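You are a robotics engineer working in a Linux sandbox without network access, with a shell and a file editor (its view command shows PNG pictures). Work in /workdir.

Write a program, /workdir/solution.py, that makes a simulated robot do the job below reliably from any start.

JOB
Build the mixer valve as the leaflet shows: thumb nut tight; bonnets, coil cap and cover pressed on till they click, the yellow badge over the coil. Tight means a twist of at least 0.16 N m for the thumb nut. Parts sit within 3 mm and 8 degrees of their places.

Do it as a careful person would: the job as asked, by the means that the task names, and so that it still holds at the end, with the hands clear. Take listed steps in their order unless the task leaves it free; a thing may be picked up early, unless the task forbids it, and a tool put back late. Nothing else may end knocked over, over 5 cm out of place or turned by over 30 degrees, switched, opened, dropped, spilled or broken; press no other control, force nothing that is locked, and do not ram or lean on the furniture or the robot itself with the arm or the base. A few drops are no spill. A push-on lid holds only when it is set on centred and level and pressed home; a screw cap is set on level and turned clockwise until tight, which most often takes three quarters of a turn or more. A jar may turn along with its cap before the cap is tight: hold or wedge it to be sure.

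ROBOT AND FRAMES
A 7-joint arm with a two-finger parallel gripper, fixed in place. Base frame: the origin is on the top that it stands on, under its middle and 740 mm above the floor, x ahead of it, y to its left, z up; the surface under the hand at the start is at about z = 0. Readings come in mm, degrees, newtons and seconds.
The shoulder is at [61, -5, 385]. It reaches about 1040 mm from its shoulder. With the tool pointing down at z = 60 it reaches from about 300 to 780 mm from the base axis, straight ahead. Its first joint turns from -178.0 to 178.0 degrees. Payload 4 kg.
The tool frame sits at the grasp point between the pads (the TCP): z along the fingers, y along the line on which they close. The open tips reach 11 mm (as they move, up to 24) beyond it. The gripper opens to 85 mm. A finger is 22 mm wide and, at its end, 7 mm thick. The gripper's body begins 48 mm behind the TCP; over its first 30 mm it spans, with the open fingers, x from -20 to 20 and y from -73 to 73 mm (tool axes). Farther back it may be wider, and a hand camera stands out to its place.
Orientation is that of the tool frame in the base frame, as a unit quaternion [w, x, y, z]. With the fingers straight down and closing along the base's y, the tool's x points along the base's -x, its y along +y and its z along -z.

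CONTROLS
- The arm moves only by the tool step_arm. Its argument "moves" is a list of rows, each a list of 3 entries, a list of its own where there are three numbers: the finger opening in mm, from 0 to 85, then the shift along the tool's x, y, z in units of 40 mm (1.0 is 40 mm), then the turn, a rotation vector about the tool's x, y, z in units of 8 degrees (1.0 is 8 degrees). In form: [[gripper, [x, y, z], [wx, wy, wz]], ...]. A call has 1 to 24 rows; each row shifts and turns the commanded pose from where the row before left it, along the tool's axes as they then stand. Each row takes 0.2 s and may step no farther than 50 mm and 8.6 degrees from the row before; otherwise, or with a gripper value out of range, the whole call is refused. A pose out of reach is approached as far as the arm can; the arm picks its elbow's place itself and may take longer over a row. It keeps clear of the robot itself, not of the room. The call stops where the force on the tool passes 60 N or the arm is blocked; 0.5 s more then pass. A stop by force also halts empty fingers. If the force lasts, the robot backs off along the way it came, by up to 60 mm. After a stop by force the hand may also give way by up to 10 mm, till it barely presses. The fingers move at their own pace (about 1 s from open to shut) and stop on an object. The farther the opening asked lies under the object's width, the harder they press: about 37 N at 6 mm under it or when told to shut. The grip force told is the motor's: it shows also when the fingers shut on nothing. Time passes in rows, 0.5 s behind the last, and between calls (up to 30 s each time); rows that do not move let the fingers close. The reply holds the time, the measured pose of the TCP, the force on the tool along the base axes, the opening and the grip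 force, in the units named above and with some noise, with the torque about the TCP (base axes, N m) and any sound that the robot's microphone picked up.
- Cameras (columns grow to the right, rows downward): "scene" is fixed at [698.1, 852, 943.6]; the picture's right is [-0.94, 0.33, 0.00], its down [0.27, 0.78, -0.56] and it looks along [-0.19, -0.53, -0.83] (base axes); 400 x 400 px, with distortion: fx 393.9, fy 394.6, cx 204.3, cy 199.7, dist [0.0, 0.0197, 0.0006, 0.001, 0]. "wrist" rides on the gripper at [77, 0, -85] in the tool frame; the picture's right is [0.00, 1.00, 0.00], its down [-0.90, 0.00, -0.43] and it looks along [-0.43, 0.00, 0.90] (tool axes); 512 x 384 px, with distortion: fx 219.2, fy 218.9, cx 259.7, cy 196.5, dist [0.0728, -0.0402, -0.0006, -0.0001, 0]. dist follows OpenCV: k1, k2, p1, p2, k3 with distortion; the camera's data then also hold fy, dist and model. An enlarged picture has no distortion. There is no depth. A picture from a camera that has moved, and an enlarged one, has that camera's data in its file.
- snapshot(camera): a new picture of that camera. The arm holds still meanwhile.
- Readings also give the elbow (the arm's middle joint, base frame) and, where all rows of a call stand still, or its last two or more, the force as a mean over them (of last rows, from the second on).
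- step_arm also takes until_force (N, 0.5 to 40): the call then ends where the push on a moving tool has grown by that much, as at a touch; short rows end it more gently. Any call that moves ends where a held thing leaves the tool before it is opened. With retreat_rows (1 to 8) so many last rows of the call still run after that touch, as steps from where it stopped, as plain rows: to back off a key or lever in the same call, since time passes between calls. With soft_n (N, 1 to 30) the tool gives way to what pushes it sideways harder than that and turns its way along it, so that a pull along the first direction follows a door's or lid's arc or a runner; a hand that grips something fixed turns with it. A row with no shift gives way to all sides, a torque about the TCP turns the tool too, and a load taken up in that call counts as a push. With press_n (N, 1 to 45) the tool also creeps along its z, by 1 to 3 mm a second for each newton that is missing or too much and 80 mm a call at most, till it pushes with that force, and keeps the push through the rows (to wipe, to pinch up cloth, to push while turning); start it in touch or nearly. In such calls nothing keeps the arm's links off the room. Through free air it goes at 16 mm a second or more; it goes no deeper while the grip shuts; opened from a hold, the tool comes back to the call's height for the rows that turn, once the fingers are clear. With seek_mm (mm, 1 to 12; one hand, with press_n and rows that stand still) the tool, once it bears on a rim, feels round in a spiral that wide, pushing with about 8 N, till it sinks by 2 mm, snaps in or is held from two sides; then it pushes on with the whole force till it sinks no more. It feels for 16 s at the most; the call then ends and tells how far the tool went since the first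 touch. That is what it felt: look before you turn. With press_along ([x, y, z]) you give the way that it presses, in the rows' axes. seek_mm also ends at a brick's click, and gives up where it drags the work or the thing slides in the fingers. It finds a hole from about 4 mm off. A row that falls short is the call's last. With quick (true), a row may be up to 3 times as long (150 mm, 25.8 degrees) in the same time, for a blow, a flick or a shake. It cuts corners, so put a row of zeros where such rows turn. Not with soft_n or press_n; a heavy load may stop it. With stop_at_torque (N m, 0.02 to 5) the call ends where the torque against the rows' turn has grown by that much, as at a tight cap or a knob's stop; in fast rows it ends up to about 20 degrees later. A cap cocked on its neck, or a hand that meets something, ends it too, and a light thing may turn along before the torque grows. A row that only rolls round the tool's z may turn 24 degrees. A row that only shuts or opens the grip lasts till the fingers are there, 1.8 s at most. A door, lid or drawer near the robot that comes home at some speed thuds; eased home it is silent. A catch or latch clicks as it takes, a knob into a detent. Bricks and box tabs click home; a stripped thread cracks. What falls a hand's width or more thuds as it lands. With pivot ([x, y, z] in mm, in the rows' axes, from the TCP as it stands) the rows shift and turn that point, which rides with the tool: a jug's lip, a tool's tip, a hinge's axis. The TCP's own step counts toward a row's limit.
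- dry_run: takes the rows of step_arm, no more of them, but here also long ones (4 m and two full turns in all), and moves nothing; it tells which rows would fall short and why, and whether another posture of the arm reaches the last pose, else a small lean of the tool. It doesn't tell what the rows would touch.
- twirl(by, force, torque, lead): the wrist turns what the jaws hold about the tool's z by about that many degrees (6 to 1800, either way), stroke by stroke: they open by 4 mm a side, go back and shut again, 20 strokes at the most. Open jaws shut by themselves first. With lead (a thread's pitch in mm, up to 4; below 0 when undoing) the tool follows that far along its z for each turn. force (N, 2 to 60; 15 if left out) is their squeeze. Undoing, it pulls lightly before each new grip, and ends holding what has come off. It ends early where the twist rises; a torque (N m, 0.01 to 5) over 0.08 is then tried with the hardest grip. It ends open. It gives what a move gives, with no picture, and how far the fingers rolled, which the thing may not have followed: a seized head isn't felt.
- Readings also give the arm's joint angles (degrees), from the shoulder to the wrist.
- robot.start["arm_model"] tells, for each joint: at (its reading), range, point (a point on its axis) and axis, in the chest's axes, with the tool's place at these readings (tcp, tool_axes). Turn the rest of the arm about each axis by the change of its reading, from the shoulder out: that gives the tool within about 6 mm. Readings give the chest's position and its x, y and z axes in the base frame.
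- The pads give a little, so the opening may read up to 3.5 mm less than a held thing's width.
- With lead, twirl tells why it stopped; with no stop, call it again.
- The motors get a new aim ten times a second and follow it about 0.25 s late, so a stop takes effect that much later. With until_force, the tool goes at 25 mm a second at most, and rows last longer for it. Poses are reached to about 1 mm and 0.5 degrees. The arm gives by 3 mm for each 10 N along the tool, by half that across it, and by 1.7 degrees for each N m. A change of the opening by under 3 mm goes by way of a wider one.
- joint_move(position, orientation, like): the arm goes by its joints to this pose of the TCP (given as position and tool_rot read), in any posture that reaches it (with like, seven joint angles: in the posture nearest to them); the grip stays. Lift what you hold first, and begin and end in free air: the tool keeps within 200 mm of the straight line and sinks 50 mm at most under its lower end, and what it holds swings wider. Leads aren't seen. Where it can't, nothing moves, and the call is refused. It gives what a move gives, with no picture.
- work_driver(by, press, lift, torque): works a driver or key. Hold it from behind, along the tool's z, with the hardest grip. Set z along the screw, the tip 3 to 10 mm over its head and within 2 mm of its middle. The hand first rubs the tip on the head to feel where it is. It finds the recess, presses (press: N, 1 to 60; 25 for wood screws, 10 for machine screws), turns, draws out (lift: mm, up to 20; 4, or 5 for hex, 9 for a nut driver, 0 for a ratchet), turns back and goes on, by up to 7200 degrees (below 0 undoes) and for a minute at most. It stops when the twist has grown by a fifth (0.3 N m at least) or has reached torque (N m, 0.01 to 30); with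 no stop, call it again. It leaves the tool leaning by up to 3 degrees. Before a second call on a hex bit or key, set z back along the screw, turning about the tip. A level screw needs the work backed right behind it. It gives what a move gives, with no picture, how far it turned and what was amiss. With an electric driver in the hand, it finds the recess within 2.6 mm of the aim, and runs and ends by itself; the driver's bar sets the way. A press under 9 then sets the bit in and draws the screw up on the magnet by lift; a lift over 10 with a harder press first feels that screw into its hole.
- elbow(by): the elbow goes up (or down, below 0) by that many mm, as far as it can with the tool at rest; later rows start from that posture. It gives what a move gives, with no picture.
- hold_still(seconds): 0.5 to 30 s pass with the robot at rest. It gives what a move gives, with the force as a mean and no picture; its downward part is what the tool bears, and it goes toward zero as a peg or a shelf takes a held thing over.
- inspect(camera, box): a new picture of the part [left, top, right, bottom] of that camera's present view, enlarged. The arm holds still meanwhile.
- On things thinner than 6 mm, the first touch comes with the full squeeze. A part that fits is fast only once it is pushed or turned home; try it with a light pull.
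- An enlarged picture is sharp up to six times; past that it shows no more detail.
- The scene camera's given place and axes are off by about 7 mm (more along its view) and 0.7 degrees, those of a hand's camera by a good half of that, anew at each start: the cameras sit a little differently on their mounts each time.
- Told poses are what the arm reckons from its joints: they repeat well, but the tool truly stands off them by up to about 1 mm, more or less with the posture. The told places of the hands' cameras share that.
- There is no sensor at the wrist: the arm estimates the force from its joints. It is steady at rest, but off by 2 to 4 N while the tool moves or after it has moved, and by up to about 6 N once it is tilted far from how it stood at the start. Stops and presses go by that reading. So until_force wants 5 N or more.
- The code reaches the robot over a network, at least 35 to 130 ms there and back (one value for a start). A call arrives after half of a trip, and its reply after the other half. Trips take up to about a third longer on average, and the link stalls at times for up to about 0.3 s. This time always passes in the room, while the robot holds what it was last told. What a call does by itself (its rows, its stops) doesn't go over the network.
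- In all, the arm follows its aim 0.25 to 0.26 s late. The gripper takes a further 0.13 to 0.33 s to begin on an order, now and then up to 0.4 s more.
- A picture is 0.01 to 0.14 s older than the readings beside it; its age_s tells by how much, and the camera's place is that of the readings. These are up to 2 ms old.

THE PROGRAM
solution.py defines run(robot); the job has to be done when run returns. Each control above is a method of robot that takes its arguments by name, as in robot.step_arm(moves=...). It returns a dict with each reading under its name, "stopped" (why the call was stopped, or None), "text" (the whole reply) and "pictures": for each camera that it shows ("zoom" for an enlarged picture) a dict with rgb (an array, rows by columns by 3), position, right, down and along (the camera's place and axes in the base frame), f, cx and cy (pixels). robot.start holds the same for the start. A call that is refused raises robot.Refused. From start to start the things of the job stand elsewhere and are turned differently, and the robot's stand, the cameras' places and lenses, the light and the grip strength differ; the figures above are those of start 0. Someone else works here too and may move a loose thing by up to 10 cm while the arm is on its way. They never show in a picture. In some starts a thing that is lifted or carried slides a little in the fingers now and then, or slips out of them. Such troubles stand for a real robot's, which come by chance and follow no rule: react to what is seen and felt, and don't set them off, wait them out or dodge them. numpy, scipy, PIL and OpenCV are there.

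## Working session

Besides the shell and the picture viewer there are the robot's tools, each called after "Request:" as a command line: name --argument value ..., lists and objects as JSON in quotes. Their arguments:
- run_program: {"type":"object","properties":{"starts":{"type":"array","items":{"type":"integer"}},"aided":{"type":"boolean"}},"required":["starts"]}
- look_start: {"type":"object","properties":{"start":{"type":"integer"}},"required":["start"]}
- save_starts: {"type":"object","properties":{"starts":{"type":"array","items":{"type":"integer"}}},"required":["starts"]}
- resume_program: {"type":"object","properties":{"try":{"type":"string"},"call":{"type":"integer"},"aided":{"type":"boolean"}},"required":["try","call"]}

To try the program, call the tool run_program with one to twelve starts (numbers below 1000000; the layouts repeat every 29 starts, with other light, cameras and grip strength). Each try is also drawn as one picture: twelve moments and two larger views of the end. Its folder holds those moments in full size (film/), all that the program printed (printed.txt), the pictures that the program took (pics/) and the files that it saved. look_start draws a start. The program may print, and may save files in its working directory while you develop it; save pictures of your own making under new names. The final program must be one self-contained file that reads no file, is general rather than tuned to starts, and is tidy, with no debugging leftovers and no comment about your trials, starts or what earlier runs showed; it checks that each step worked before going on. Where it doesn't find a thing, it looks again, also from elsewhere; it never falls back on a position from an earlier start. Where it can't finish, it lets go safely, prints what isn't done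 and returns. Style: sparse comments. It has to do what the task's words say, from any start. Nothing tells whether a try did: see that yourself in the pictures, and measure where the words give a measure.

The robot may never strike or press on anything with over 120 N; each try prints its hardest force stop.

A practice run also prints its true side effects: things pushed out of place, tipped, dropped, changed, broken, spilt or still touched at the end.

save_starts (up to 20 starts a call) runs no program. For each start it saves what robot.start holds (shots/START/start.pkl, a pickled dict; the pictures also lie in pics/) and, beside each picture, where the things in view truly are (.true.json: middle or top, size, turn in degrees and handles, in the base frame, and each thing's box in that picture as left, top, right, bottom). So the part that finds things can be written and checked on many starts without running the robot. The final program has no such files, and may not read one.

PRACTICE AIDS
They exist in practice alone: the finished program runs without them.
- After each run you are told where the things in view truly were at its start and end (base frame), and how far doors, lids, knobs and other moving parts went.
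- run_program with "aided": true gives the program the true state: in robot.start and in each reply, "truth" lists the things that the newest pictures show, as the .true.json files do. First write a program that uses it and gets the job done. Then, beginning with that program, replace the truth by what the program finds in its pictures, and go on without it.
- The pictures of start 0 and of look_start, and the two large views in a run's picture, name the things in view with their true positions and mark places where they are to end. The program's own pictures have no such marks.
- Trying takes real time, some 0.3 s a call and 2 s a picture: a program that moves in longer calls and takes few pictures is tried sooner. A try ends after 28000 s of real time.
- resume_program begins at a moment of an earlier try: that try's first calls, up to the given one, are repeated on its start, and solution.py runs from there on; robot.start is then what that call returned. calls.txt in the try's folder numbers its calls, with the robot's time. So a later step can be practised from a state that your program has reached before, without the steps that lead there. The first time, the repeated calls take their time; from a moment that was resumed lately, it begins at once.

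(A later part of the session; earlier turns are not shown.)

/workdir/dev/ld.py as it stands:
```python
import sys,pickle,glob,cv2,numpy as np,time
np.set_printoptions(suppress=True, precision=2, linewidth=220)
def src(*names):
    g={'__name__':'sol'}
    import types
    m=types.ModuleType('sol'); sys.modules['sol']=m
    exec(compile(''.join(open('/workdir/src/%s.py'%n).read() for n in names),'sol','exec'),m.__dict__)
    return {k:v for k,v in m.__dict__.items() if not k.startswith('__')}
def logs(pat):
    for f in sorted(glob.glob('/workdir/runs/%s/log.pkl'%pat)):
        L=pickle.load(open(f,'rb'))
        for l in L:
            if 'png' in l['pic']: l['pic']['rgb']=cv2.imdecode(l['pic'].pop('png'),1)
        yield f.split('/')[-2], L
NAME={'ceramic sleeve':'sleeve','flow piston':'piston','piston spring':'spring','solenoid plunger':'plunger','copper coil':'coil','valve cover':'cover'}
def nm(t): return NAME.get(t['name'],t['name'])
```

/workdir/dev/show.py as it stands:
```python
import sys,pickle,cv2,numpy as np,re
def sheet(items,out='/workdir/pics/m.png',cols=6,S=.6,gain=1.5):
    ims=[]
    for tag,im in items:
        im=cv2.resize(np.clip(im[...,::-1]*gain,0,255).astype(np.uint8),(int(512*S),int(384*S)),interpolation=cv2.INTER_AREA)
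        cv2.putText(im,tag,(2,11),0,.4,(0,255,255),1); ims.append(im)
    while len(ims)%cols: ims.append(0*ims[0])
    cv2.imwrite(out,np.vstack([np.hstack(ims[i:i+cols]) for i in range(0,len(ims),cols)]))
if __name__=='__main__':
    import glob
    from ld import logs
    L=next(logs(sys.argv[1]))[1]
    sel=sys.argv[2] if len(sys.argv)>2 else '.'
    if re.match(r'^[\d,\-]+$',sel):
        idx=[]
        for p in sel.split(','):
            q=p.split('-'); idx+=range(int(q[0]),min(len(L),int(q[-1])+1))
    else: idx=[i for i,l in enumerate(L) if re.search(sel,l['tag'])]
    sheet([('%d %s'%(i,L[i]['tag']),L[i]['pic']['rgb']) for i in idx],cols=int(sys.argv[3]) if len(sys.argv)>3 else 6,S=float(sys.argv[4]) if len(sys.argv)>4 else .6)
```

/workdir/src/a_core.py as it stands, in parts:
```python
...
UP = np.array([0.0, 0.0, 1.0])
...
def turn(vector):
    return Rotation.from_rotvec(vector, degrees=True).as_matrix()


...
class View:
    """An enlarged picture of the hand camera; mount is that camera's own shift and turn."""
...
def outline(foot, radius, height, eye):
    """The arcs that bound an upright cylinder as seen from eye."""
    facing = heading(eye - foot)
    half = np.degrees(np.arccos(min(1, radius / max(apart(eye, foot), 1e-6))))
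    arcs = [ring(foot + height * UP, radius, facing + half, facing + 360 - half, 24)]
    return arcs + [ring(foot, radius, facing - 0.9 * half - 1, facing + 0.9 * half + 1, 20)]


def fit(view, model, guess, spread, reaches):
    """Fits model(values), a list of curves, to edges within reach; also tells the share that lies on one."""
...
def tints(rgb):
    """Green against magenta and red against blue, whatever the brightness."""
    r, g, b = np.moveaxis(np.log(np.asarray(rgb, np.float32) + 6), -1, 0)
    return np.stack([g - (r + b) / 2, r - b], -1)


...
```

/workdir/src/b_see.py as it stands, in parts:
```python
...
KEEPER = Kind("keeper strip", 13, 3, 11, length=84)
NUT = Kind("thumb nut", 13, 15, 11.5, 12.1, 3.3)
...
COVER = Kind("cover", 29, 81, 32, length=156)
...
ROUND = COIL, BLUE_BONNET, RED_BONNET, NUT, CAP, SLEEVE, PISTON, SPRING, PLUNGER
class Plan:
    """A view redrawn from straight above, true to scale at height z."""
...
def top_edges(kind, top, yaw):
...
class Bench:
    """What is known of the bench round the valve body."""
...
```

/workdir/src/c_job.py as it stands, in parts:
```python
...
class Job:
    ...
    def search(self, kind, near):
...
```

Request:
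run_program --starts '[30,32,47]' --aided true

```text
start 30: the program ran to its end; ended at 335 s after 290 calls; force stops 0; side effects: none; picture: runs/016_start30/film.png
truly, at the start (base frame, mm): ceramic sleeve middle [475.0, 247.0, 16.0], turned -108.0 degrees; flow piston middle [389.0, 238.0, 11.0], turned -140.0 degrees; piston spring middle [376.0, 79.0, 10.0], turned -157.0 degrees; ceramic sleeve middle [480.0, 118.0, 16.0], turned -119.0 degrees; flow piston middle [351.0, 129.0, 11.0], turned -139.0 degrees; piston spring middle [428.0, 48.0, 10.0], turned -111.0 degrees; keeper strip middle [726.0, 293.0, 16.0], turned -136.0 degrees; solenoid plunger middle [576.0, 433.0, 19.0], turned -154.0 degrees; copper coil middle [601.0, 390.0, 14.0], turned -113.0 degrees; blue bonnet middle [398.0, 138.0, 16.0], turned -149.0 degrees; red bonnet middle [395.0, -68.0, 16.0], turned -124.0 degrees; thumb nut middle [626.0, 317.0, 8.0], turned -135.0 degrees; coil cap middle [641.0, 525.0, 8.0], turned -104.0 degrees; valve cover middle [808.0, 407.0, 41.0], turned -137.0 degrees; leaflet middle [753.0, 103.0, 133.0], turned -137.0 degrees
truly, at the end (base frame, mm): ceramic sleeve middle [475.0, 247.0, 16.0], turned -108.0 degrees; flow piston middle [389.0, 238.0, 11.0], turned -140.0 degrees; ceramic sleeve middle [317.0, 393.0, 9.0], turned -48.0 degrees; flow piston middle [412.0, 519.0, 6.0], turned 97.0 degrees; piston spring middle [428.0, 48.0, 10.0], turned -111.0 degrees; keeper strip middle [331.0, 283.0, 2.0], turned -86.0 degrees; solenoid plunger middle [427.0, 545.0, 6.0], turned 171.0 degrees; copper coil middle [476.0, 327.0, 14.0], turned -110.0 degrees; thumb nut middle [686.0, 260.0, 8.0], turned 39.0 degrees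; coil cap middle [518.0, 448.0, 13.0], turned -64.0 degrees; valve cover middle [808.0, 407.0, 41.0], turned -137.0 degrees; keeper rest middle [724.0, 295.0, 7.0], turned -136.0 degrees; leaflet middle [753.0, 103.0, 133.0], turned -137.0 degrees

start 32: the program ran to its end; ended at 345 s after 262 calls; force stops 0; side effects: none; picture: runs/016_start32/film.png
truly, at the start (base frame, mm): ceramic sleeve middle [465.0, -336.0, 16.0], turned -173.0 degrees; flow piston middle [403.0, -86.0, 11.0], turned 163.0 degrees; piston spring middle [354.0, -284.0, 10.0], turned -151.0 degrees; ceramic sleeve middle [479.0, -185.0, 16.0], turned 144.0 degrees; flow piston middle [433.0, -153.0, 11.0], turned 170.0 degrees; piston spring middle [286.0, -337.0, 10.0], turned 171.0 degrees; keeper strip middle [662.0, -347.0, 16.0], turned 178.0 degrees; solenoid plunger middle [680.0, -135.0, 19.0], turned -178.0 degrees; copper coil middle [769.0, -109.0, 14.0], turned 156.0 degrees; blue bonnet middle [346.0, -115.0, 16.0], turned 157.0 degrees; red bonnet middle [368.0, -357.0, 16.0], turned 180.0 degrees; thumb nut middle [686.0, -259.0, 8.0], turned -150.0 degrees; coil cap middle [911.0, -197.0, 8.0], turned 166.0 degrees; valve cover middle [860.0, -328.0, 41.0], turned -174.0 degrees
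truly, at the end (base frame, mm): ceramic sleeve middle [553.0, -264.0, 90.0], turned -60.0 degrees; flow piston middle [725.0, 112.0, 6.0], turned -172.0 degrees; piston spring middle [354.0, -284.0, 10.0], turned -151.0 degrees; ceramic sleeve middle [479.0, -185.0, 16.0], turned 144.0 degrees; flow piston middle [433.0, -153.0, 11.0], turned 170.0 degrees; piston spring middle [632.0, -218.0, 6.0], turned -86.0 degrees; keeper strip middle [507.0, 59.0, 2.0], turned -155.0 degrees; solenoid plunger middle [660.0, 57.0, 6.0], turned 92.0 degrees; copper coil middle [588.0, -20.0, 14.0], turned 24.0 degrees; blue bonnet middle [677.0, 81.0, 14.0], turned 71.0 degrees; red bonnet middle [583.0, -103.0, 15.0], turned 38.0 degrees; thumb nut middle [552.0, -266.0, 111.0], turned -153.0 degrees; coil cap middle [628.0, 57.0, 12.0], turned -169.0 degrees; valve cover middle [860.0, -328.0, 41.0], turned -174.0 degrees; keeper rest middle [662.0, -346.0, 7.0], turned 178.0 degrees
FAILED Trouble('there is no free way for the hand')

start 47: the program ran to its end; ended at 335 s after 315 calls; force stops 0; side effects: none; picture: runs/016_start47/film.png
truly, at the start (base frame, mm): ceramic sleeve middle [462.0, 146.0, 16.0], turned -153.0 degrees; flow piston middle [407.0, 144.0, 11.0], turned -161.0 degrees; piston spring middle [308.0, 86.0, 10.0], turned -164.0 degrees; ceramic sleeve middle [330.0, -2.0, 16.0], turned 148.0 degrees; flow piston middle [313.0, 50.0, 11.0], turned 158.0 degrees; piston spring middle [366.0, -58.0, 10.0], turned 148.0 degrees; keeper strip middle [671.0, -47.0, 16.0], turned 150.0 degrees; solenoid plunger middle [663.0, 18.0, 19.0], turned 170.0 degrees; copper coil middle [764.0, 45.0, 14.0], turned 164.0 degrees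; blue bonnet middle [247.0, 162.0, 16.0], turned 160.0 degrees; red bonnet middle [200.0, -80.0, 16.0], turned -158.0 degrees; thumb nut middle [550.0, 80.0, 8.0], turned 158.0 degrees; coil cap middle [876.0, 32.0, 8.0], turned -147.0 degrees; valve cover middle [823.0, -143.0, 41.0], turned 151.0 degrees; leaflet middle [459.0, -313.0, 133.0], turned 174.0 degrees; keeper rest middle [671.0, -47.0, 7.0], turned 150.0 degrees
truly, at the end (base frame, mm): ceramic sleeve middle [462.0, 146.0, 16.0], turned -153.0 degrees; flow piston middle [407.0, 144.0, 11.0], turned -161.0 degrees; piston spring middle [308.0, 86.0, 10.0], turned -164.0 degrees; ceramic sleeve middle [706.0, 326.0, 9.0], turned 113.0 degrees; flow piston middle [556.0, 275.0, 6.0], turned -53.0 degrees; piston spring middle [366.0, -58.0, 10.0], turned 148.0 degrees; keeper strip middle [455.0, 308.0, 2.0], turned -129.0 degrees; solenoid plunger middle [498.0, -15.0, 93.0], turned -75.0 degrees; copper coil middle [636.0, 257.0, 14.0], turned -109.0 degrees; blue bonnet middle [247.0, 162.0, 16.0], turned 160.0 degrees; red bonnet middle [200.0, -80.0, 16.0], turned -158.0 degrees; thumb nut middle [539.0, -140.0, 13.0], turned 99.0 degrees; coil cap middle [703.0, 225.0, 8.0], turned -132.0 degrees; valve cover middle [823.0, -143.0, 41.0], turned 151.0 degrees; keeper rest middle [671.0, -47.0, 7.0], turned 150.0 degrees; leaflet middle [441.0, -357.0, 133.0], turned -176.0 degrees
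```

```bash
cd /workdir/runs; for s in 30 32 47; do echo == $s; grep -v 'cost\|^  ' 016_start$s/out.txt | cut -c1-150; done; cd ../dev; python - <<'E'
from ld import *
n,L=next(logs('016_start47'))
last=None
for i,l in enumerate(L):
    for t in l['truth']:
        if t['name']=='leaflet' and t['centre']!=last:
            print(i,l['tag'],l['t'],t['centre'],l['p']); last=t['centre']
E
```

```text
== 30
PICKFAIL spring there is no free way for the hand
PICKFAIL red bonnet there is no free way for the hand
PICKFAIL blue bonnet there is no free way for the hand
PICKFAIL thumb nut there is no free way for the hand
{'name': 'ceramic sleeve', 'centre': [317.0, 393.0, 9.0], 'size': [19.0, 19.0, 31.0], 'yaw': -48.0, 'tilt': 90, 'foot_top_z': [-4.0, 23.0]}
{'name': 'flow piston', 'centre': [412.0, 519.0, 6.0], 'size': [12.0, 12.0, 22.0], 'yaw': 97.0, 'tilt': 90, 'foot_top_z': [-2.0, 14.0]}
{'name': 'keeper strip', 'centre': [331.0, 283.0, 2.0], 'size': [84.0, 26.0, 3.0], 'yaw': -86.0, 'tilt': 180, 'foot_top_z': [0.0, 3.0]}
{'name': 'solenoid plunger', 'centre': [427.0, 545.0, 6.0], 'size': [12.0, 12.0, 38.0], 'yaw': 171.0, 'tilt': 90, 'foot_top_z': [-1.0, 13.0]}
{'name': 'thumb nut', 'centre': [686.0, 260.0, 8.0], 'size': [26.0, 26.0, 15.0], 'yaw': 39.0, 'tilt': 180, 'foot_top_z': [0.0, 15.0]}
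{'name': 'coil cap', 'centre': [518.0, 448.0, 13.0], 'size': [25.0, 25.0, 15.0], 'yaw': -64.0, 'tilt': 90, 'foot_top_z': [-5.0, 30.0]}
== 32
PICKFAIL sleeve there is no free way for the hand
NOT THERE AT HOVER
PICKFAIL thumb nut there is no free way for the hand
NOT THERE AT TOP plunger
PICKFAIL coil out of reach
Traceback (most recent call last):
<run_path>.Trouble: there is no free way for the hand
== 47
PICKFAIL spring there is no free way for the hand
PICKFAIL red bonnet there is no free way for the hand
PICKFAIL blue bonnet there is no free way for the hand
PICKFAIL thumb nut there is no free way for the hand
PICKFAIL plunger there is no free way for the hand
{'name': 'ceramic sleeve', 'centre': [706.0, 326.0, 9.0], 'size': [19.0, 19.0, 31.0], 'yaw': 113.0, 'tilt': 90, 'foot_top_z': [-3.0, 22.0]}
{'name': 'flow piston', 'centre': [556.0, 275.0, 6.0], 'size': [12.0, 12.0, 22.0], 'yaw': -53.0, 'tilt': 90, 'foot_top_z': [-2.0, 14.0]}
{'name': 'keeper strip', 'centre': [455.0, 308.0, 2.0], 'size': [84.0, 26.0, 3.0], 'yaw': -129.0, 'tilt': 0, 'foot_top_z': [0.0, 3.0]}
{'name': 'copper coil', 'centre': [636.0, 257.0, 14.0], 'size': [36.0, 36.0, 27.0], 'yaw': -109.0, 'tilt': 180, 'foot_top_z': [0.0, 27.0]}
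{'name': 'thumb nut', 'centre': [539.0, -140.0, 13.0], 'size': [26.0, 26.0, 15.0], 'yaw': 99.0, 'tilt': 90, 'foot_top_z': [-5.0, 31.0]}
0  find_body<main 11.5 [459.0, -313.0, 133.0] [534.8  29.8 344.1]
26 keeper strip top look_down<pick 125.5 [441.0, -357.0, 133.0] [676.9 -49.2  93.5]
```

```bash
cd /workdir/dev; python - <<'E'
from ld import *
from show import sheet
it=[]
for n,L in logs('016*'):
    it+=[('%s %d %s'%(n[9:],i,l['tag'][:22]),l['pic']['rgb']) for i,l in enumerate(L) if l['tag'].startswith(('close','side'))]
print(len(it))
sheet(it[:42],cols=7,S=.53,gain=1.3)
E
```

```text
22
```

View /workdir/pics/m.png

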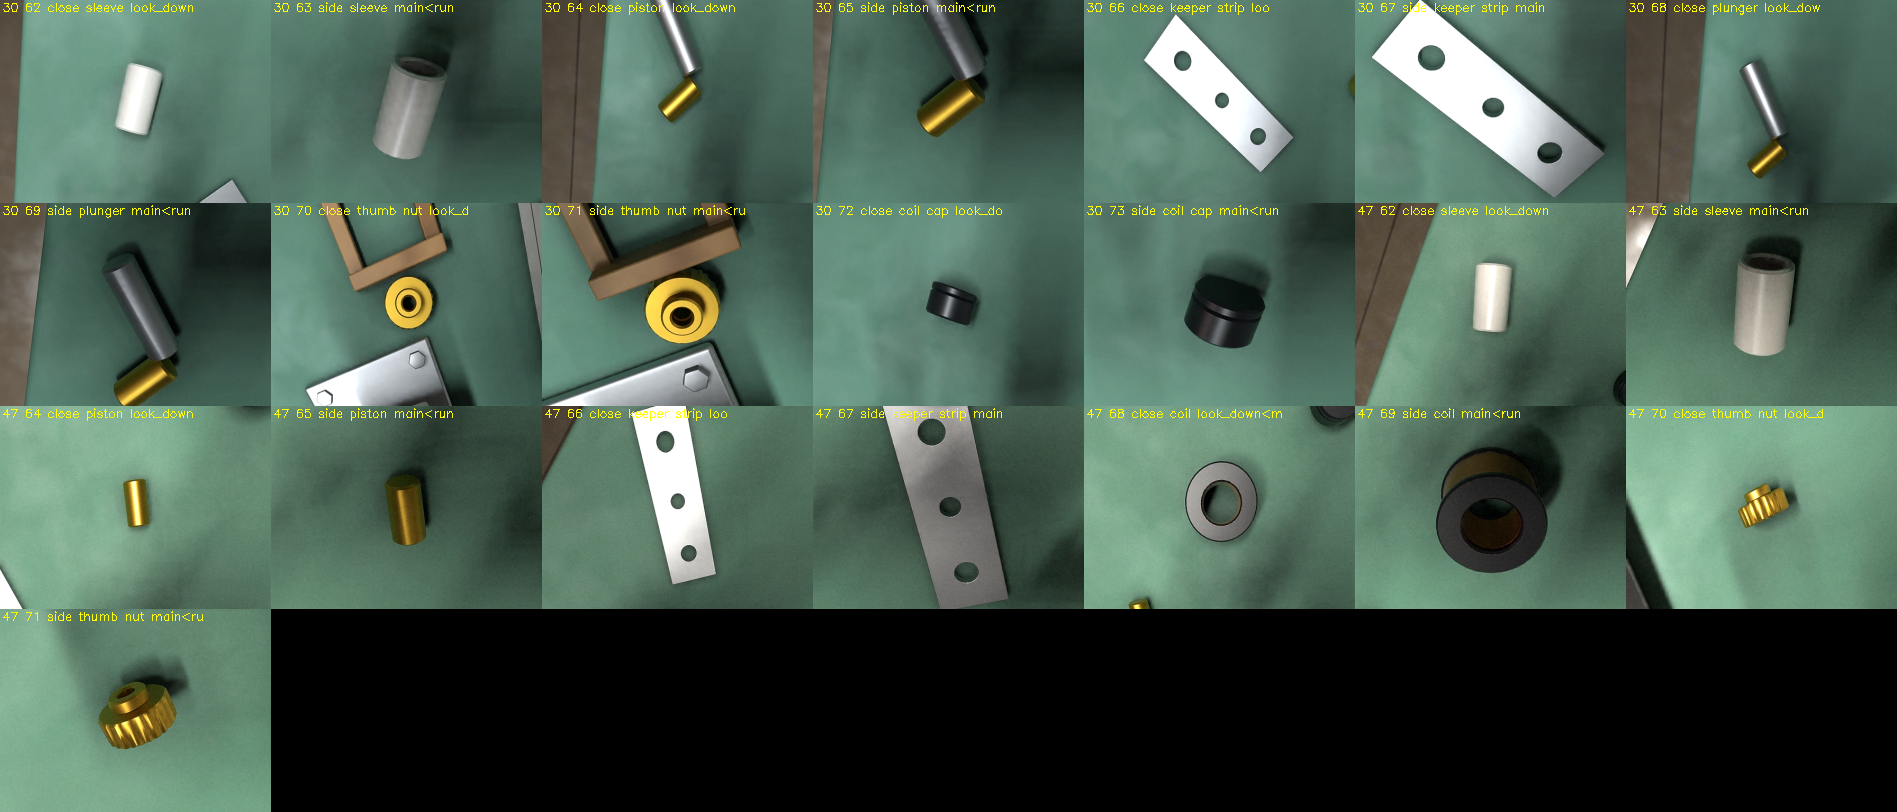

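```bash
cd /workdir/dev; python - <<'E'
from ld import *
import re
n,L=next(logs('016_start47'))
for i,l in enumerate(L[:28]):
    print(i,l['tag'][:24],l['t'],[t['centre'] for t in l['truth'] if t['name']=='leaflet'],l['p'])
for line in open('../runs/016_start47/spy.txt'):
    m=re.search(r'time: ([\d.]+).*position: (\[.*?\]).*contact_force: (\[.*?\]).*joint angles: (\[.*?\]) \| elbow: (\[.*?\])',line)
    if m and 50<float(m[1])<126 and ('moves\': 2}' not in line and 'moves\': 3' not in line): print(line[:28],m[1],m[2],m[3],m[5])
E
```

```text
0  find_body<main 11.5 [[459.0, -313.0, 133.0]] [534.8  29.8 344.1]
1  find_body<main 11.5 [[459.0, -313.0, 133.0]] [534.8  29.8 344.1]
2  measure_body<main 13.1 [[459.0, -313.0, 133.0]] [425.1 -15.4 355. ]
3  measure_body<main 15.9 [[459.0, -313.0, 133.0]] [519.  -91.9 214.6]
4  measure_body<main 18.9 [[459.0, -313.0, 133.0]] [507.3 -16.4 188.5]
5  measure_body<main 20.8 [[459.0, -313.0, 133.0]] [435.6 -75.7 215.4]
6  measure_body<main 22.7 [[459.0, -313.0, 133.0]] [436.2  84.7 214.6]
7  measure_body<main 25.7 [[459.0, -313.0, 133.0]] [519.6  59.2 204.6]
8  measure_body<main 28.5 [[459.0, -313.0, 133.0]] [516.2 -16.4 184.6]
9  measure_body<main 30.0 [[459.0, -313.0, 133.0]] [425.1 -15.3 204.6]
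10 survey survey<main 33.8 [[459.0, -313.0, 133.0]] [278.7 -20.8 348.6]
11 survey survey<main 33.8 [[459.0, -313.0, 133.0]] [278.7 -20.8 348.6]
12 survey survey<main 36.1 [[459.0, -313.0, 133.0]] [344.5 -11.5 341.2]
13 survey survey<main 36.1 [[459.0, -313.0, 133.0]] [344.5 -11.5 341.2]
14 survey survey<main 39.7 [[459.0, -313.0, 133.0]] [555.2 -13.  333.9]
15 survey survey<main 39.7 [[459.0, -313.0, 133.0]] [555.2 -13.  333.9]
16 survey survey<main 43.1 [] [746.1 -13.8 333.1]
17 survey survey<main 43.1 [] [746.1 -13.8 333.1]
18 sleeve top look_down<pic 55.2 [[459.0, -313.0, 133.0]] [279.3  -1.2 347.9]
19 sleeve hover pick<main 59.2 [[459.0, -313.0, 133.0]] [331.   -1.   86.2]
20 sleeve gripped see_hold< 63.6 [[459.0, -313.0, 133.0]] [331.5  -1.2  41.8]
21 sleeve lifted see_hold<p 64.8 [[459.0, -313.0, 133.0]] [331.2  -1.1  81.9]
22 piston top look_down<pic 87.6 [[459.0, -313.0, 133.0]] [289.  -22.1 216.7]
23 piston hover pick<main 95.6 [[459.0, -313.0, 133.0]] [316.7  47.   76.2]
24 piston gripped see_hold< 99.6 [[459.0, -313.0, 133.0]] [316.8  46.7  35.9]
25 piston lifted see_hold<p 100.8 [[459.0, -313.0, 133.0]] [316.4  47.1  76.7]
26 keeper strip top look_do 125.5 [[441.0, -357.0, 133.0]] [676.9 -49.2  93.5]
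27 keeper strip hover pick< 129.2 [[441.0, -357.0, 133.0]] [671.4 -47.4  70.9]
39 step_arm {'moves': 23} ti 55.2 [279.3, -1.2, 347.9] [0.8, -0.8, 0.2] [-24.9, -41.0, 794.9]
43 step_arm {'moves': 14} ti 59.2 [331.0, -1.0, 86.2] [-0.4, -0.1, 0.3] [326.8, -5.1, 710.1]
46 step_arm {'moves': 4, 'un 61.8 [331.5, -1.2, 41.7] [-0.8, -0.8, 1.5] [376.2, -26.1, 661.1]
52 step_arm {'moves': 24} ti 70.3 [533.4, 187.2, 87.0] [-1.4, -1.3, 0.0] [340.0, 148.0, 662.1]
53 step_arm {'moves': 18} ti 74.5 [662.2, 306.4, 118.8] [0.0, -0.5, 0.3] [368.0, 192.9, 596.2]
55 step_arm {'moves': 14} ti 78.0 [662.5, 305.4, 69.4] [0.0, -0.5, 1.9] [422.1, 132.0, 553.9]
59 step_arm {'moves': 24} ti 86.9 [289.0, -22.2, 216.7] [-0.4, 0.1, -0.5] [133.0, -124.0, 780.1]
60 step_arm {'moves': 1} tim 87.6 [289.0, -22.1, 216.7] [-0.3, 0.2, -0.6] [133.0, -124.0, 780.1]
64 step_arm {'moves': 24} ti 93.4 [314.5, 41.0, 216.9] [-1.1, -1.8, 0.0] [188.2, -61.0, 781.1]
65 step_arm {'moves': 8} tim 95.6 [316.7, 47.0, 76.2] [-0.3, 1.0, 1.8] [344.9, -50.9, 690.2]
74 step_arm {'moves': 24} ti 106.3 [453.5, 216.0, 119.7] [1.0, -0.6, -0.2] [323.9, 71.9, 704.0]
76 step_arm {'moves': 16} ti 110.6 [453.2, 215.1, 68.8] [-1.2, -0.1, 1.8] [479.0, 42.0, 397.1]
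110 step_arm {'moves': 19} t 125.5 [676.9, -49.2, 93.5] [-0.7, 0.3, -0.3] [399.0, -239.9, 320.0]
```

View /workdir/runs/016_start47/film.png

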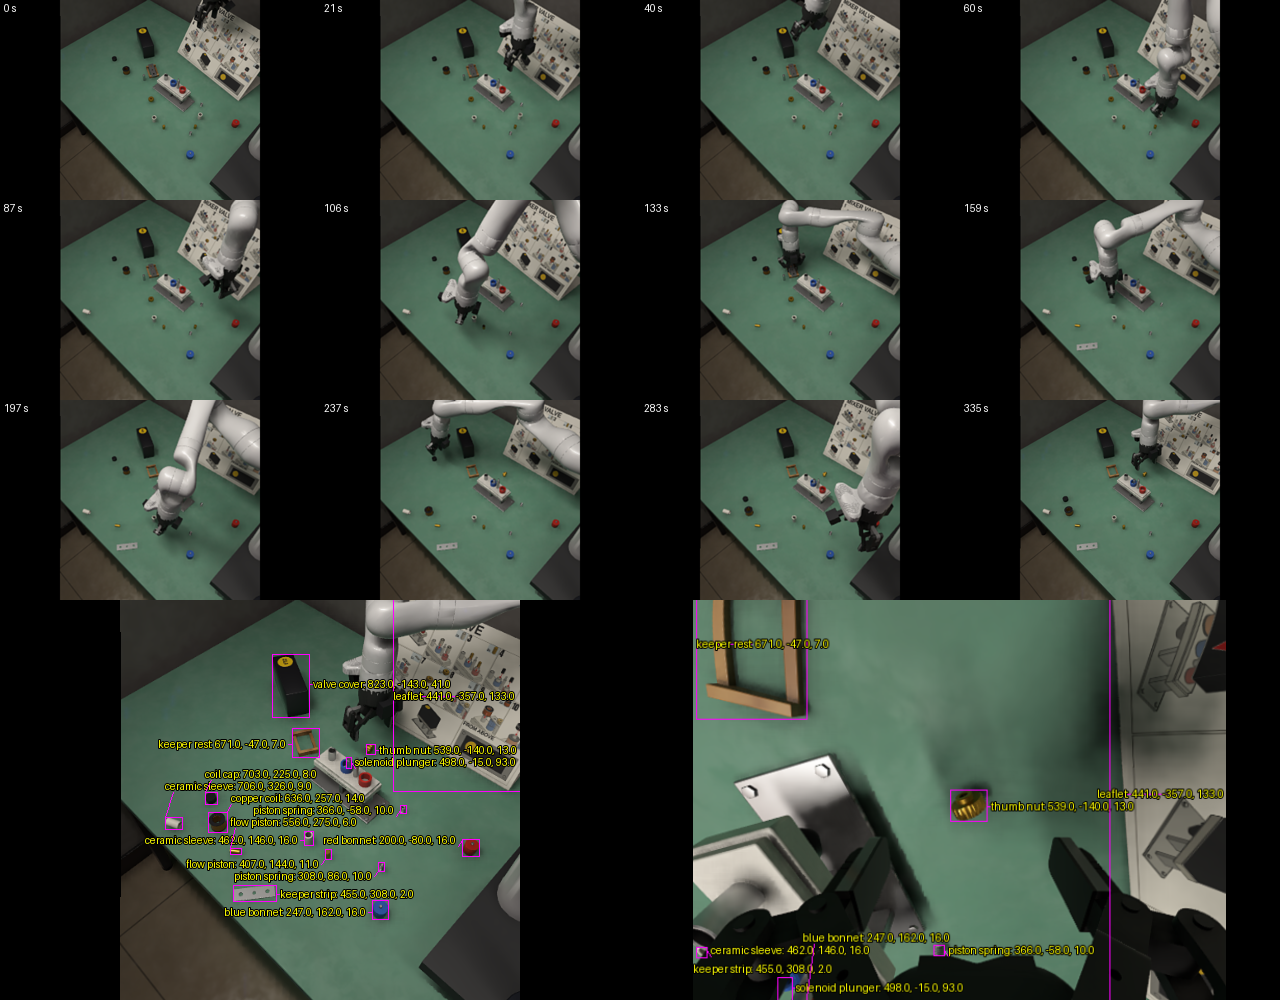

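```bash
cd /workdir/dev; cat > t8.py <<'E'
from ld import *
from show import sheet
globals().update(src('a_core','b_see'))
K={k.name:k for k in ROUND+(KEEPER,COVER)}
from collections import defaultdict
def edges(kind, eye):
    curves = top_edges(kind, np.zeros(3), 0.0)
    if kind.length or kind is NUT: return curves
    return curves + outline(-kind.height*UP, FOOT.get(kind.name,kind.radius), kind.height, eye)[1:]
FOOT={'piston':5.7,'plunger':5.7,'spring':5.8}
res=defaultdict(list); lf={}
for n,L in logs(sys.argv[1]):
    ps={tuple(t['centre']) for l in L for t in l['truth'] if t['name']=='leaflet'}
    if len(ps)>1: print(n,'leaflet',ps)
    for i,l in enumerate(L):
        if l['hold'] and 'see_hold' in l['tag'] and l['w']>5:
            name,top,axes=l['hold']; k=K[name]
            view=View(l['pic'],l['mount'])
            def model(v):
                A=l['R']@turn([0,v[2],0])@axes; T=l['p']+l['R']@(top+[v[0],v[3],v[1]])
                return [T+c@A.T for c in edges(k,(view.eye-T)@A)]
            v,share=fit(view,model,[0,0,0,0],[1.5,3,3,1],(3,2,1.2,0.7))
            foot=v[0]+np.radians(v[2])*k.height
            res[name].append([*v,foot,share])
            if abs(v[0])>1.2 or abs(foot)>1.2 or abs(v[1])>1.8 or share<.4: print(n,i,l['tag'][:20],v,'foot %.1f share %.2f'%(foot,share))
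for k,r in res.items():
    r=np.array(r); print(k,len(r),np.median(r,0),r.std(0))
E
python t8.py '014*' | tail -70
```

```text
014_start18 51 spring lifted see_ho [-3.25  3.88 -7.96 -0.72] foot -5.9 share 0.60
014_start18 52 spring over see_hold [ 2.98 -2.93 -6.5  -1.13] foot 0.8 share 0.73
014_start18 56 red bonnet gripped s [-1.45  1.35 -2.58 -0.46] foot -2.6 share 0.74
014_start18 57 red bonnet lifted se [-0.95  1.66 -2.7  -0.38] foot -2.2 share 0.90
014_start18 58 red bonnet over see_ [-1.05  1.61 -2.7  -0.95] foot -2.3 share 0.80
014_start18 62 blue bonnet gripped  [-1.97  1.29 -0.14 -0.6 ] foot -2.0 share 0.76
014_start18 63 blue bonnet lifted s [-2.06  1.62 -0.42 -0.41] foot -2.3 share 0.79
014_start18 64 blue bonnet over see [-1.93  1.16 -2.52 -0.55] foot -3.1 share 0.69
014_start18 74 thumb nut gripped se [-1.3   0.48 -0.38 -0.37] foot -1.4 share 0.41
014_start19 25 sleeve gripped see_h [ 3.62 -4.86 -3.46 -0.39] foot 1.7 share 0.51
014_start19 26 sleeve lifted see_ho [-1.26  3.3  -1.46 -0.81] foot -2.0 share 0.86
014_start19 27 sleeve over see_hold [-1.97  3.23 -1.22 -0.46] foot -2.6 share 0.78
014_start19 39 sleeve gripped see_h [-0.79  3.12 -1.03 -0.23] foot -1.3 share 0.69
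014_start19 40 sleeve lifted see_ho [-1.09  3.15 -1.2  -0.02] foot -1.7 share 0.63
014_start19 41 sleeve over see_hold [ 1.21  0.32  2.55 -0.36] foot 2.6 share 0.61
014_start19 47 piston over see_hold [ 5.92 -6.22 -5.15 -0.43] foot 3.9 share 0.82
014_start19 53 piston over see_hold [ 5.56 -5.75 -5.26 -0.75] foot 3.5 share 0.86
014_start19 69 red bonnet gripped s [-0.37  1.06 -2.3  -0.21] foot -1.4 share 0.65
014_start19 70 red bonnet lifted se [-1.78  2.48 -0.53 -0.32] foot -2.0 share 0.79
014_start19 76 blue bonnet lifted s [-0.35  1.57 -2.79 -0.41] foot -1.6 share 0.80
014_start19 87 thumb nut gripped se [-0.17  0.71  0.43 -0.31] foot -0.1 share 0.39
014_start19 93 plunger gripped see_ [ 3.08 -3.09 -0.86 -0.82] foot 2.5 share 0.59
014_start19 94 plunger lifted see_h [ 6.15 -6.51 -2.81 -0.47] foot 4.3 share 0.84
014_start19 95 plunger over see_hol [  8.73 -10.83   0.33  -0.46] foot 9.0 share 0.71
014_start19 101 coil over see_hold<p [ 1.36  1.11 -4.73 -0.76] foot -0.9 share 0.52
014_start19 105 coil cap gripped see [-0.94  3.24  0.77 -0.43] foot -0.7 share 0.64
014_start19 106 coil cap lifted see_ [-1.1   3.77  0.42  0.17] foot -1.0 share 0.90
014_start19 107 coil cap over see_ho [  2.58   0.31 -10.31  -0.34] foot -0.1 share 0.65
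014_start19 114 cover gripped see_ho [-0.65  0.72 -1.31 -1.51] foot -2.5 share 0.11
014_start19 115 cover lifted see_hol [-1.04  3.19 -1.52 -1.32] foot -3.2 share 0.19
014_start19 118 cover gripped see_ho [ 0.34  2.99 -1.08  0.39] foot -1.2 share 0.26
014_start19 119 cover lifted see_hol [ 0.13  4.16  0.38 -0.58] foot 0.7 share 0.30
014_start19 120 cover over see_hold< [ 0.61  2.31  0.6  -0.2 ] foot 1.5 share 0.35
014_start4 20 sleeve gripped see_h [-1.36  1.83 -1.19  0.11] foot -2.0 share 0.81
014_start4 21 sleeve lifted see_ho [-0.95  0.72 -1.77 -0.35] foot -1.9 share 0.72
014_start4 22 sleeve over see_hold [-4.69  6.61  3.44 -0.65] foot -2.8 share 0.60
014_start4 26 sleeve gripped see_h [-7.25 10.93  4.72 -0.84] foot -4.7 share 0.51
014_start4 27 sleeve lifted see_ho [-6.01  8.58  3.16 -0.73] foot -4.3 share 0.52
014_start4 28 sleeve over see_hold [ 1.27 -1.03  2.13 -0.56] foot 2.4 share 0.73
014_start4 33 piston lifted see_ho [ 2.17 -4.08 -0.16 -0.65] foot 2.1 share 0.91
014_start4 34 piston over see_hold [  7.95 -11.66  -4.12  -0.49] foot 6.4 share 0.70
014_start4 40 piston over see_hold [ 1.26 -1.96 -0.06 -0.59] foot 1.2 share 0.83
014_start4 44 spring gripped see_h [-2.21  3.12  0.8  -0.47] foot -1.9 share 0.90
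014_start4 45 spring lifted see_ho [-2.51  2.95  0.76 -0.68] foot -2.3 share 0.97
014_start4 50 spring gripped see_h [-4.52  6.63  1.13 -0.84] foot -4.1 share 0.84
014_start4 52 spring over see_hold [ 5.01 -6.36 -6.83 -0.91] foot 2.7 share 0.88
014_start4 57 red bonnet lifted se [-1.07  1.19 -0.29 -0.84] foot -1.2 share 0.84
014_start4 62 blue bonnet gripped  [-1.29  0.33  0.61 -0.71] foot -1.0 share 0.81
014_start4 63 blue bonnet lifted s [-1.75  1.24 -0.08 -0.86] foot -1.8 share 0.94
014_start4 64 blue bonnet over see [-0.34  0.87 -2.47 -0.64] foot -1.5 share 0.78
014_start4 76 thumb nut over see_h [ 1.54 -2.48  1.9  -0.66] foot 2.0 share 0.36
014_start4 82 plunger over see_hol [ 5.88 -7.94 -3.78 -0.42] foot 3.4 share 0.67
014_start4 88 coil over see_hold<p [ 1.68 -1.33 -4.67 -0.99] foot -0.5 share 0.53
014_start4 92 coil cap gripped see [-1.64  2.71 -9.52 -0.93] foot -4.1 share 0.87
014_start4 93 coil cap lifted see_ [-2.08  3.21 -9.84 -0.68] foot -4.7 share 0.79
014_start4 94 coil cap over see_ho [ 0.51 -0.08 -7.72 -0.74] foot -1.5 share 0.84
014_start4 101 cover gripped see_ho [-0.37  4.34 -0.45 -0.5 ] foot -1.0 share 0.55
014_start4 102 cover lifted see_hol [-0.11  4.85 -0.36 -0.64] foot -0.6 share 0.53
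014_start4 103 cover over see_hold< [-2.25  6.82 -2.13 -0.79] foot -5.3 share 0.57
sleeve 42 [-1.32  2.35 -0.95 -0.47 -1.95  0.71] [2.62 3.15 2.3  0.56 1.7  0.1 ]
piston 42 [ 0.53 -0.8  -0.21 -0.45  0.45  0.86] [2.63 3.15 2.36 0.55 1.81 0.07]
spring 42 [-0.13  1.12 -1.43 -0.49 -0.94  0.82] [3.36 4.24 3.55 0.55 2.63 0.08]
red bonnet 21 [-0.95  1.03 -0.63 -0.47 -1.32  0.82] [0.84 0.66 1.09 0.49 0.72 0.07]
blue bonnet 20 [-1.28  0.99 -1.35 -0.56 -1.49  0.77] [0.97 0.51 1.14 0.45 0.66 0.08]
keeper strip 18 [-0.07 -0.26 -0.44 -0.74 -0.08  0.76] [0.39 0.32 0.35 0.55 0.39 0.06]
thumb nut 16 [-0.12 -0.32 -0.14 -0.35 -0.06  0.45] [0.87 1.09 1.57 0.59 0.95 0.07]
plunger 15 [-0.3  -0.48 -0.21 -0.69 -0.29  0.75] [3.33 3.84 1.63 0.6  2.73 0.07]
coil 15 [ 0.92 -0.49 -2.31 -0.67 -0.39  0.6 ] [0.72 0.97 1.54 0.61 0.54 0.07]
coil cap 15 [-1.07  2.02 -7.72 -0.67 -0.99  0.76] [1.71 1.64 5.32 0.59 2.42 0.11]
cover 17 [-0.44  3.19  0.27 -0.64 -0.62  0.5 ] [0.65 1.4  0.85 0.72 1.59 0.14]
```

```bash
cd /workdir/dev; cat > t9.py <<'E'
from ld import *
from show import sheet
globals().update(src('a_core','b_see'))
it=[]
for n,L in logs(sys.argv[1]):
    for i,l in enumerate(L):
        if l['tag'].startswith(sys.argv[2]):
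            view=View(l['pic'],l['mount']); b=Bench(*l['body'])
            plan=Plan(view,8)
            d=np.linalg.norm((tints(plan.rgb)-b.tint)*[1,.7],axis=-1)
            im=plan.rgb.clip(0,255).astype(np.uint8)
            m=np.dstack([(d>.085)*255,(d>.14)*255,(abs(plan.grain)>.5)*255]).astype(np.uint8)
            it+=[('%s %d'%(n[9:],i),im),('',m)]
sheet(it[:int(sys.argv[3])],cols=6,S=.6,gain=1.2)
E
python t9.py '016*' close 24
```

```text
(no output)
```

View /workdir/pics/m.png

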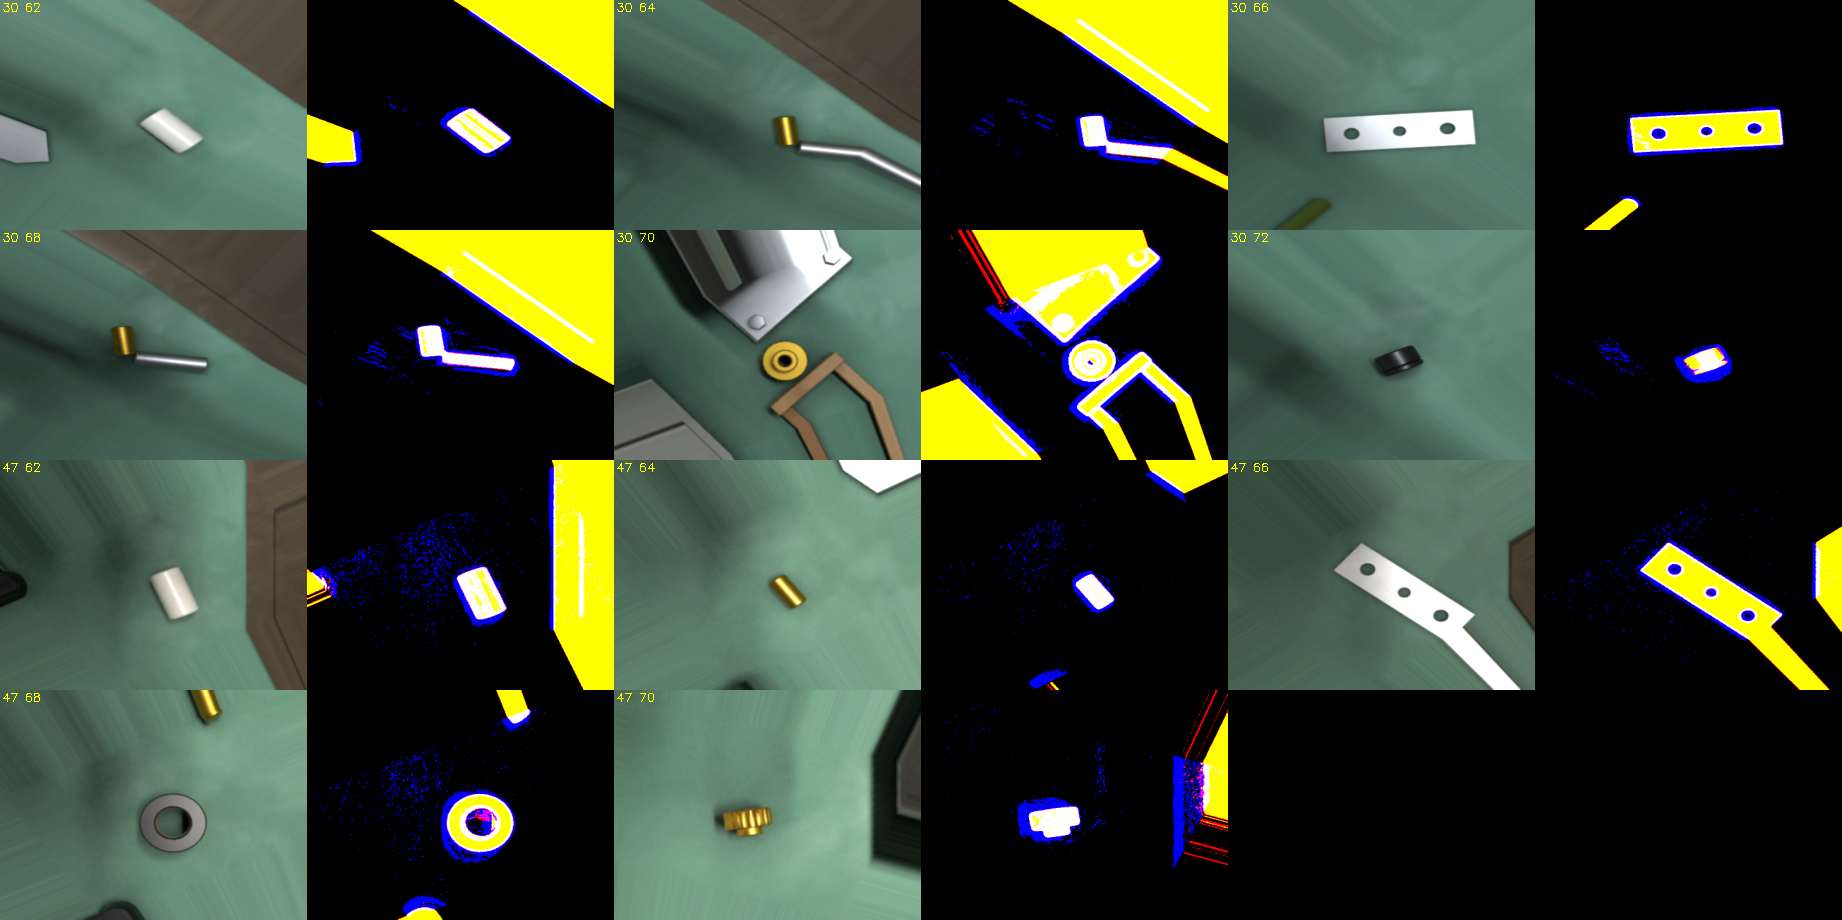

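```bash
cd /workdir/dev; python - <<'E'
from ld import *
from show import sheet
globals().update(src('a_core','b_see'))
n,L=next(logs('016_start30'))
it=[]
for i in 72,73:
    l=L[i]; im=l['pic']['rgb']
    it.append((str(i),im[96:288,128:384]))
l=L[72]; view=View(l['pic'],l['mount']); t=[t for t in l['truth'] if t['name']=='coil cap'][0]; print(t)
c=np.array(t['centre'])
for yaw in range(0,360,15):
    pass
n,L2=next(logs('014_start12'))
it+=[(l['tag'],l['pic']['rgb']) for l in L2 if l['tag'].startswith('coil cap hover')]
sheet(it,cols=3,S=1.1,gain=2.5)
E
```

```text
{'name': 'coil cap', 'centre': [518.0, 448.0, 13.0], 'size': [25.0, 25.0, 15.0], 'yaw': -64.0, 'tilt': 90, 'foot_top_z': [-5.0, 30.0]}
```

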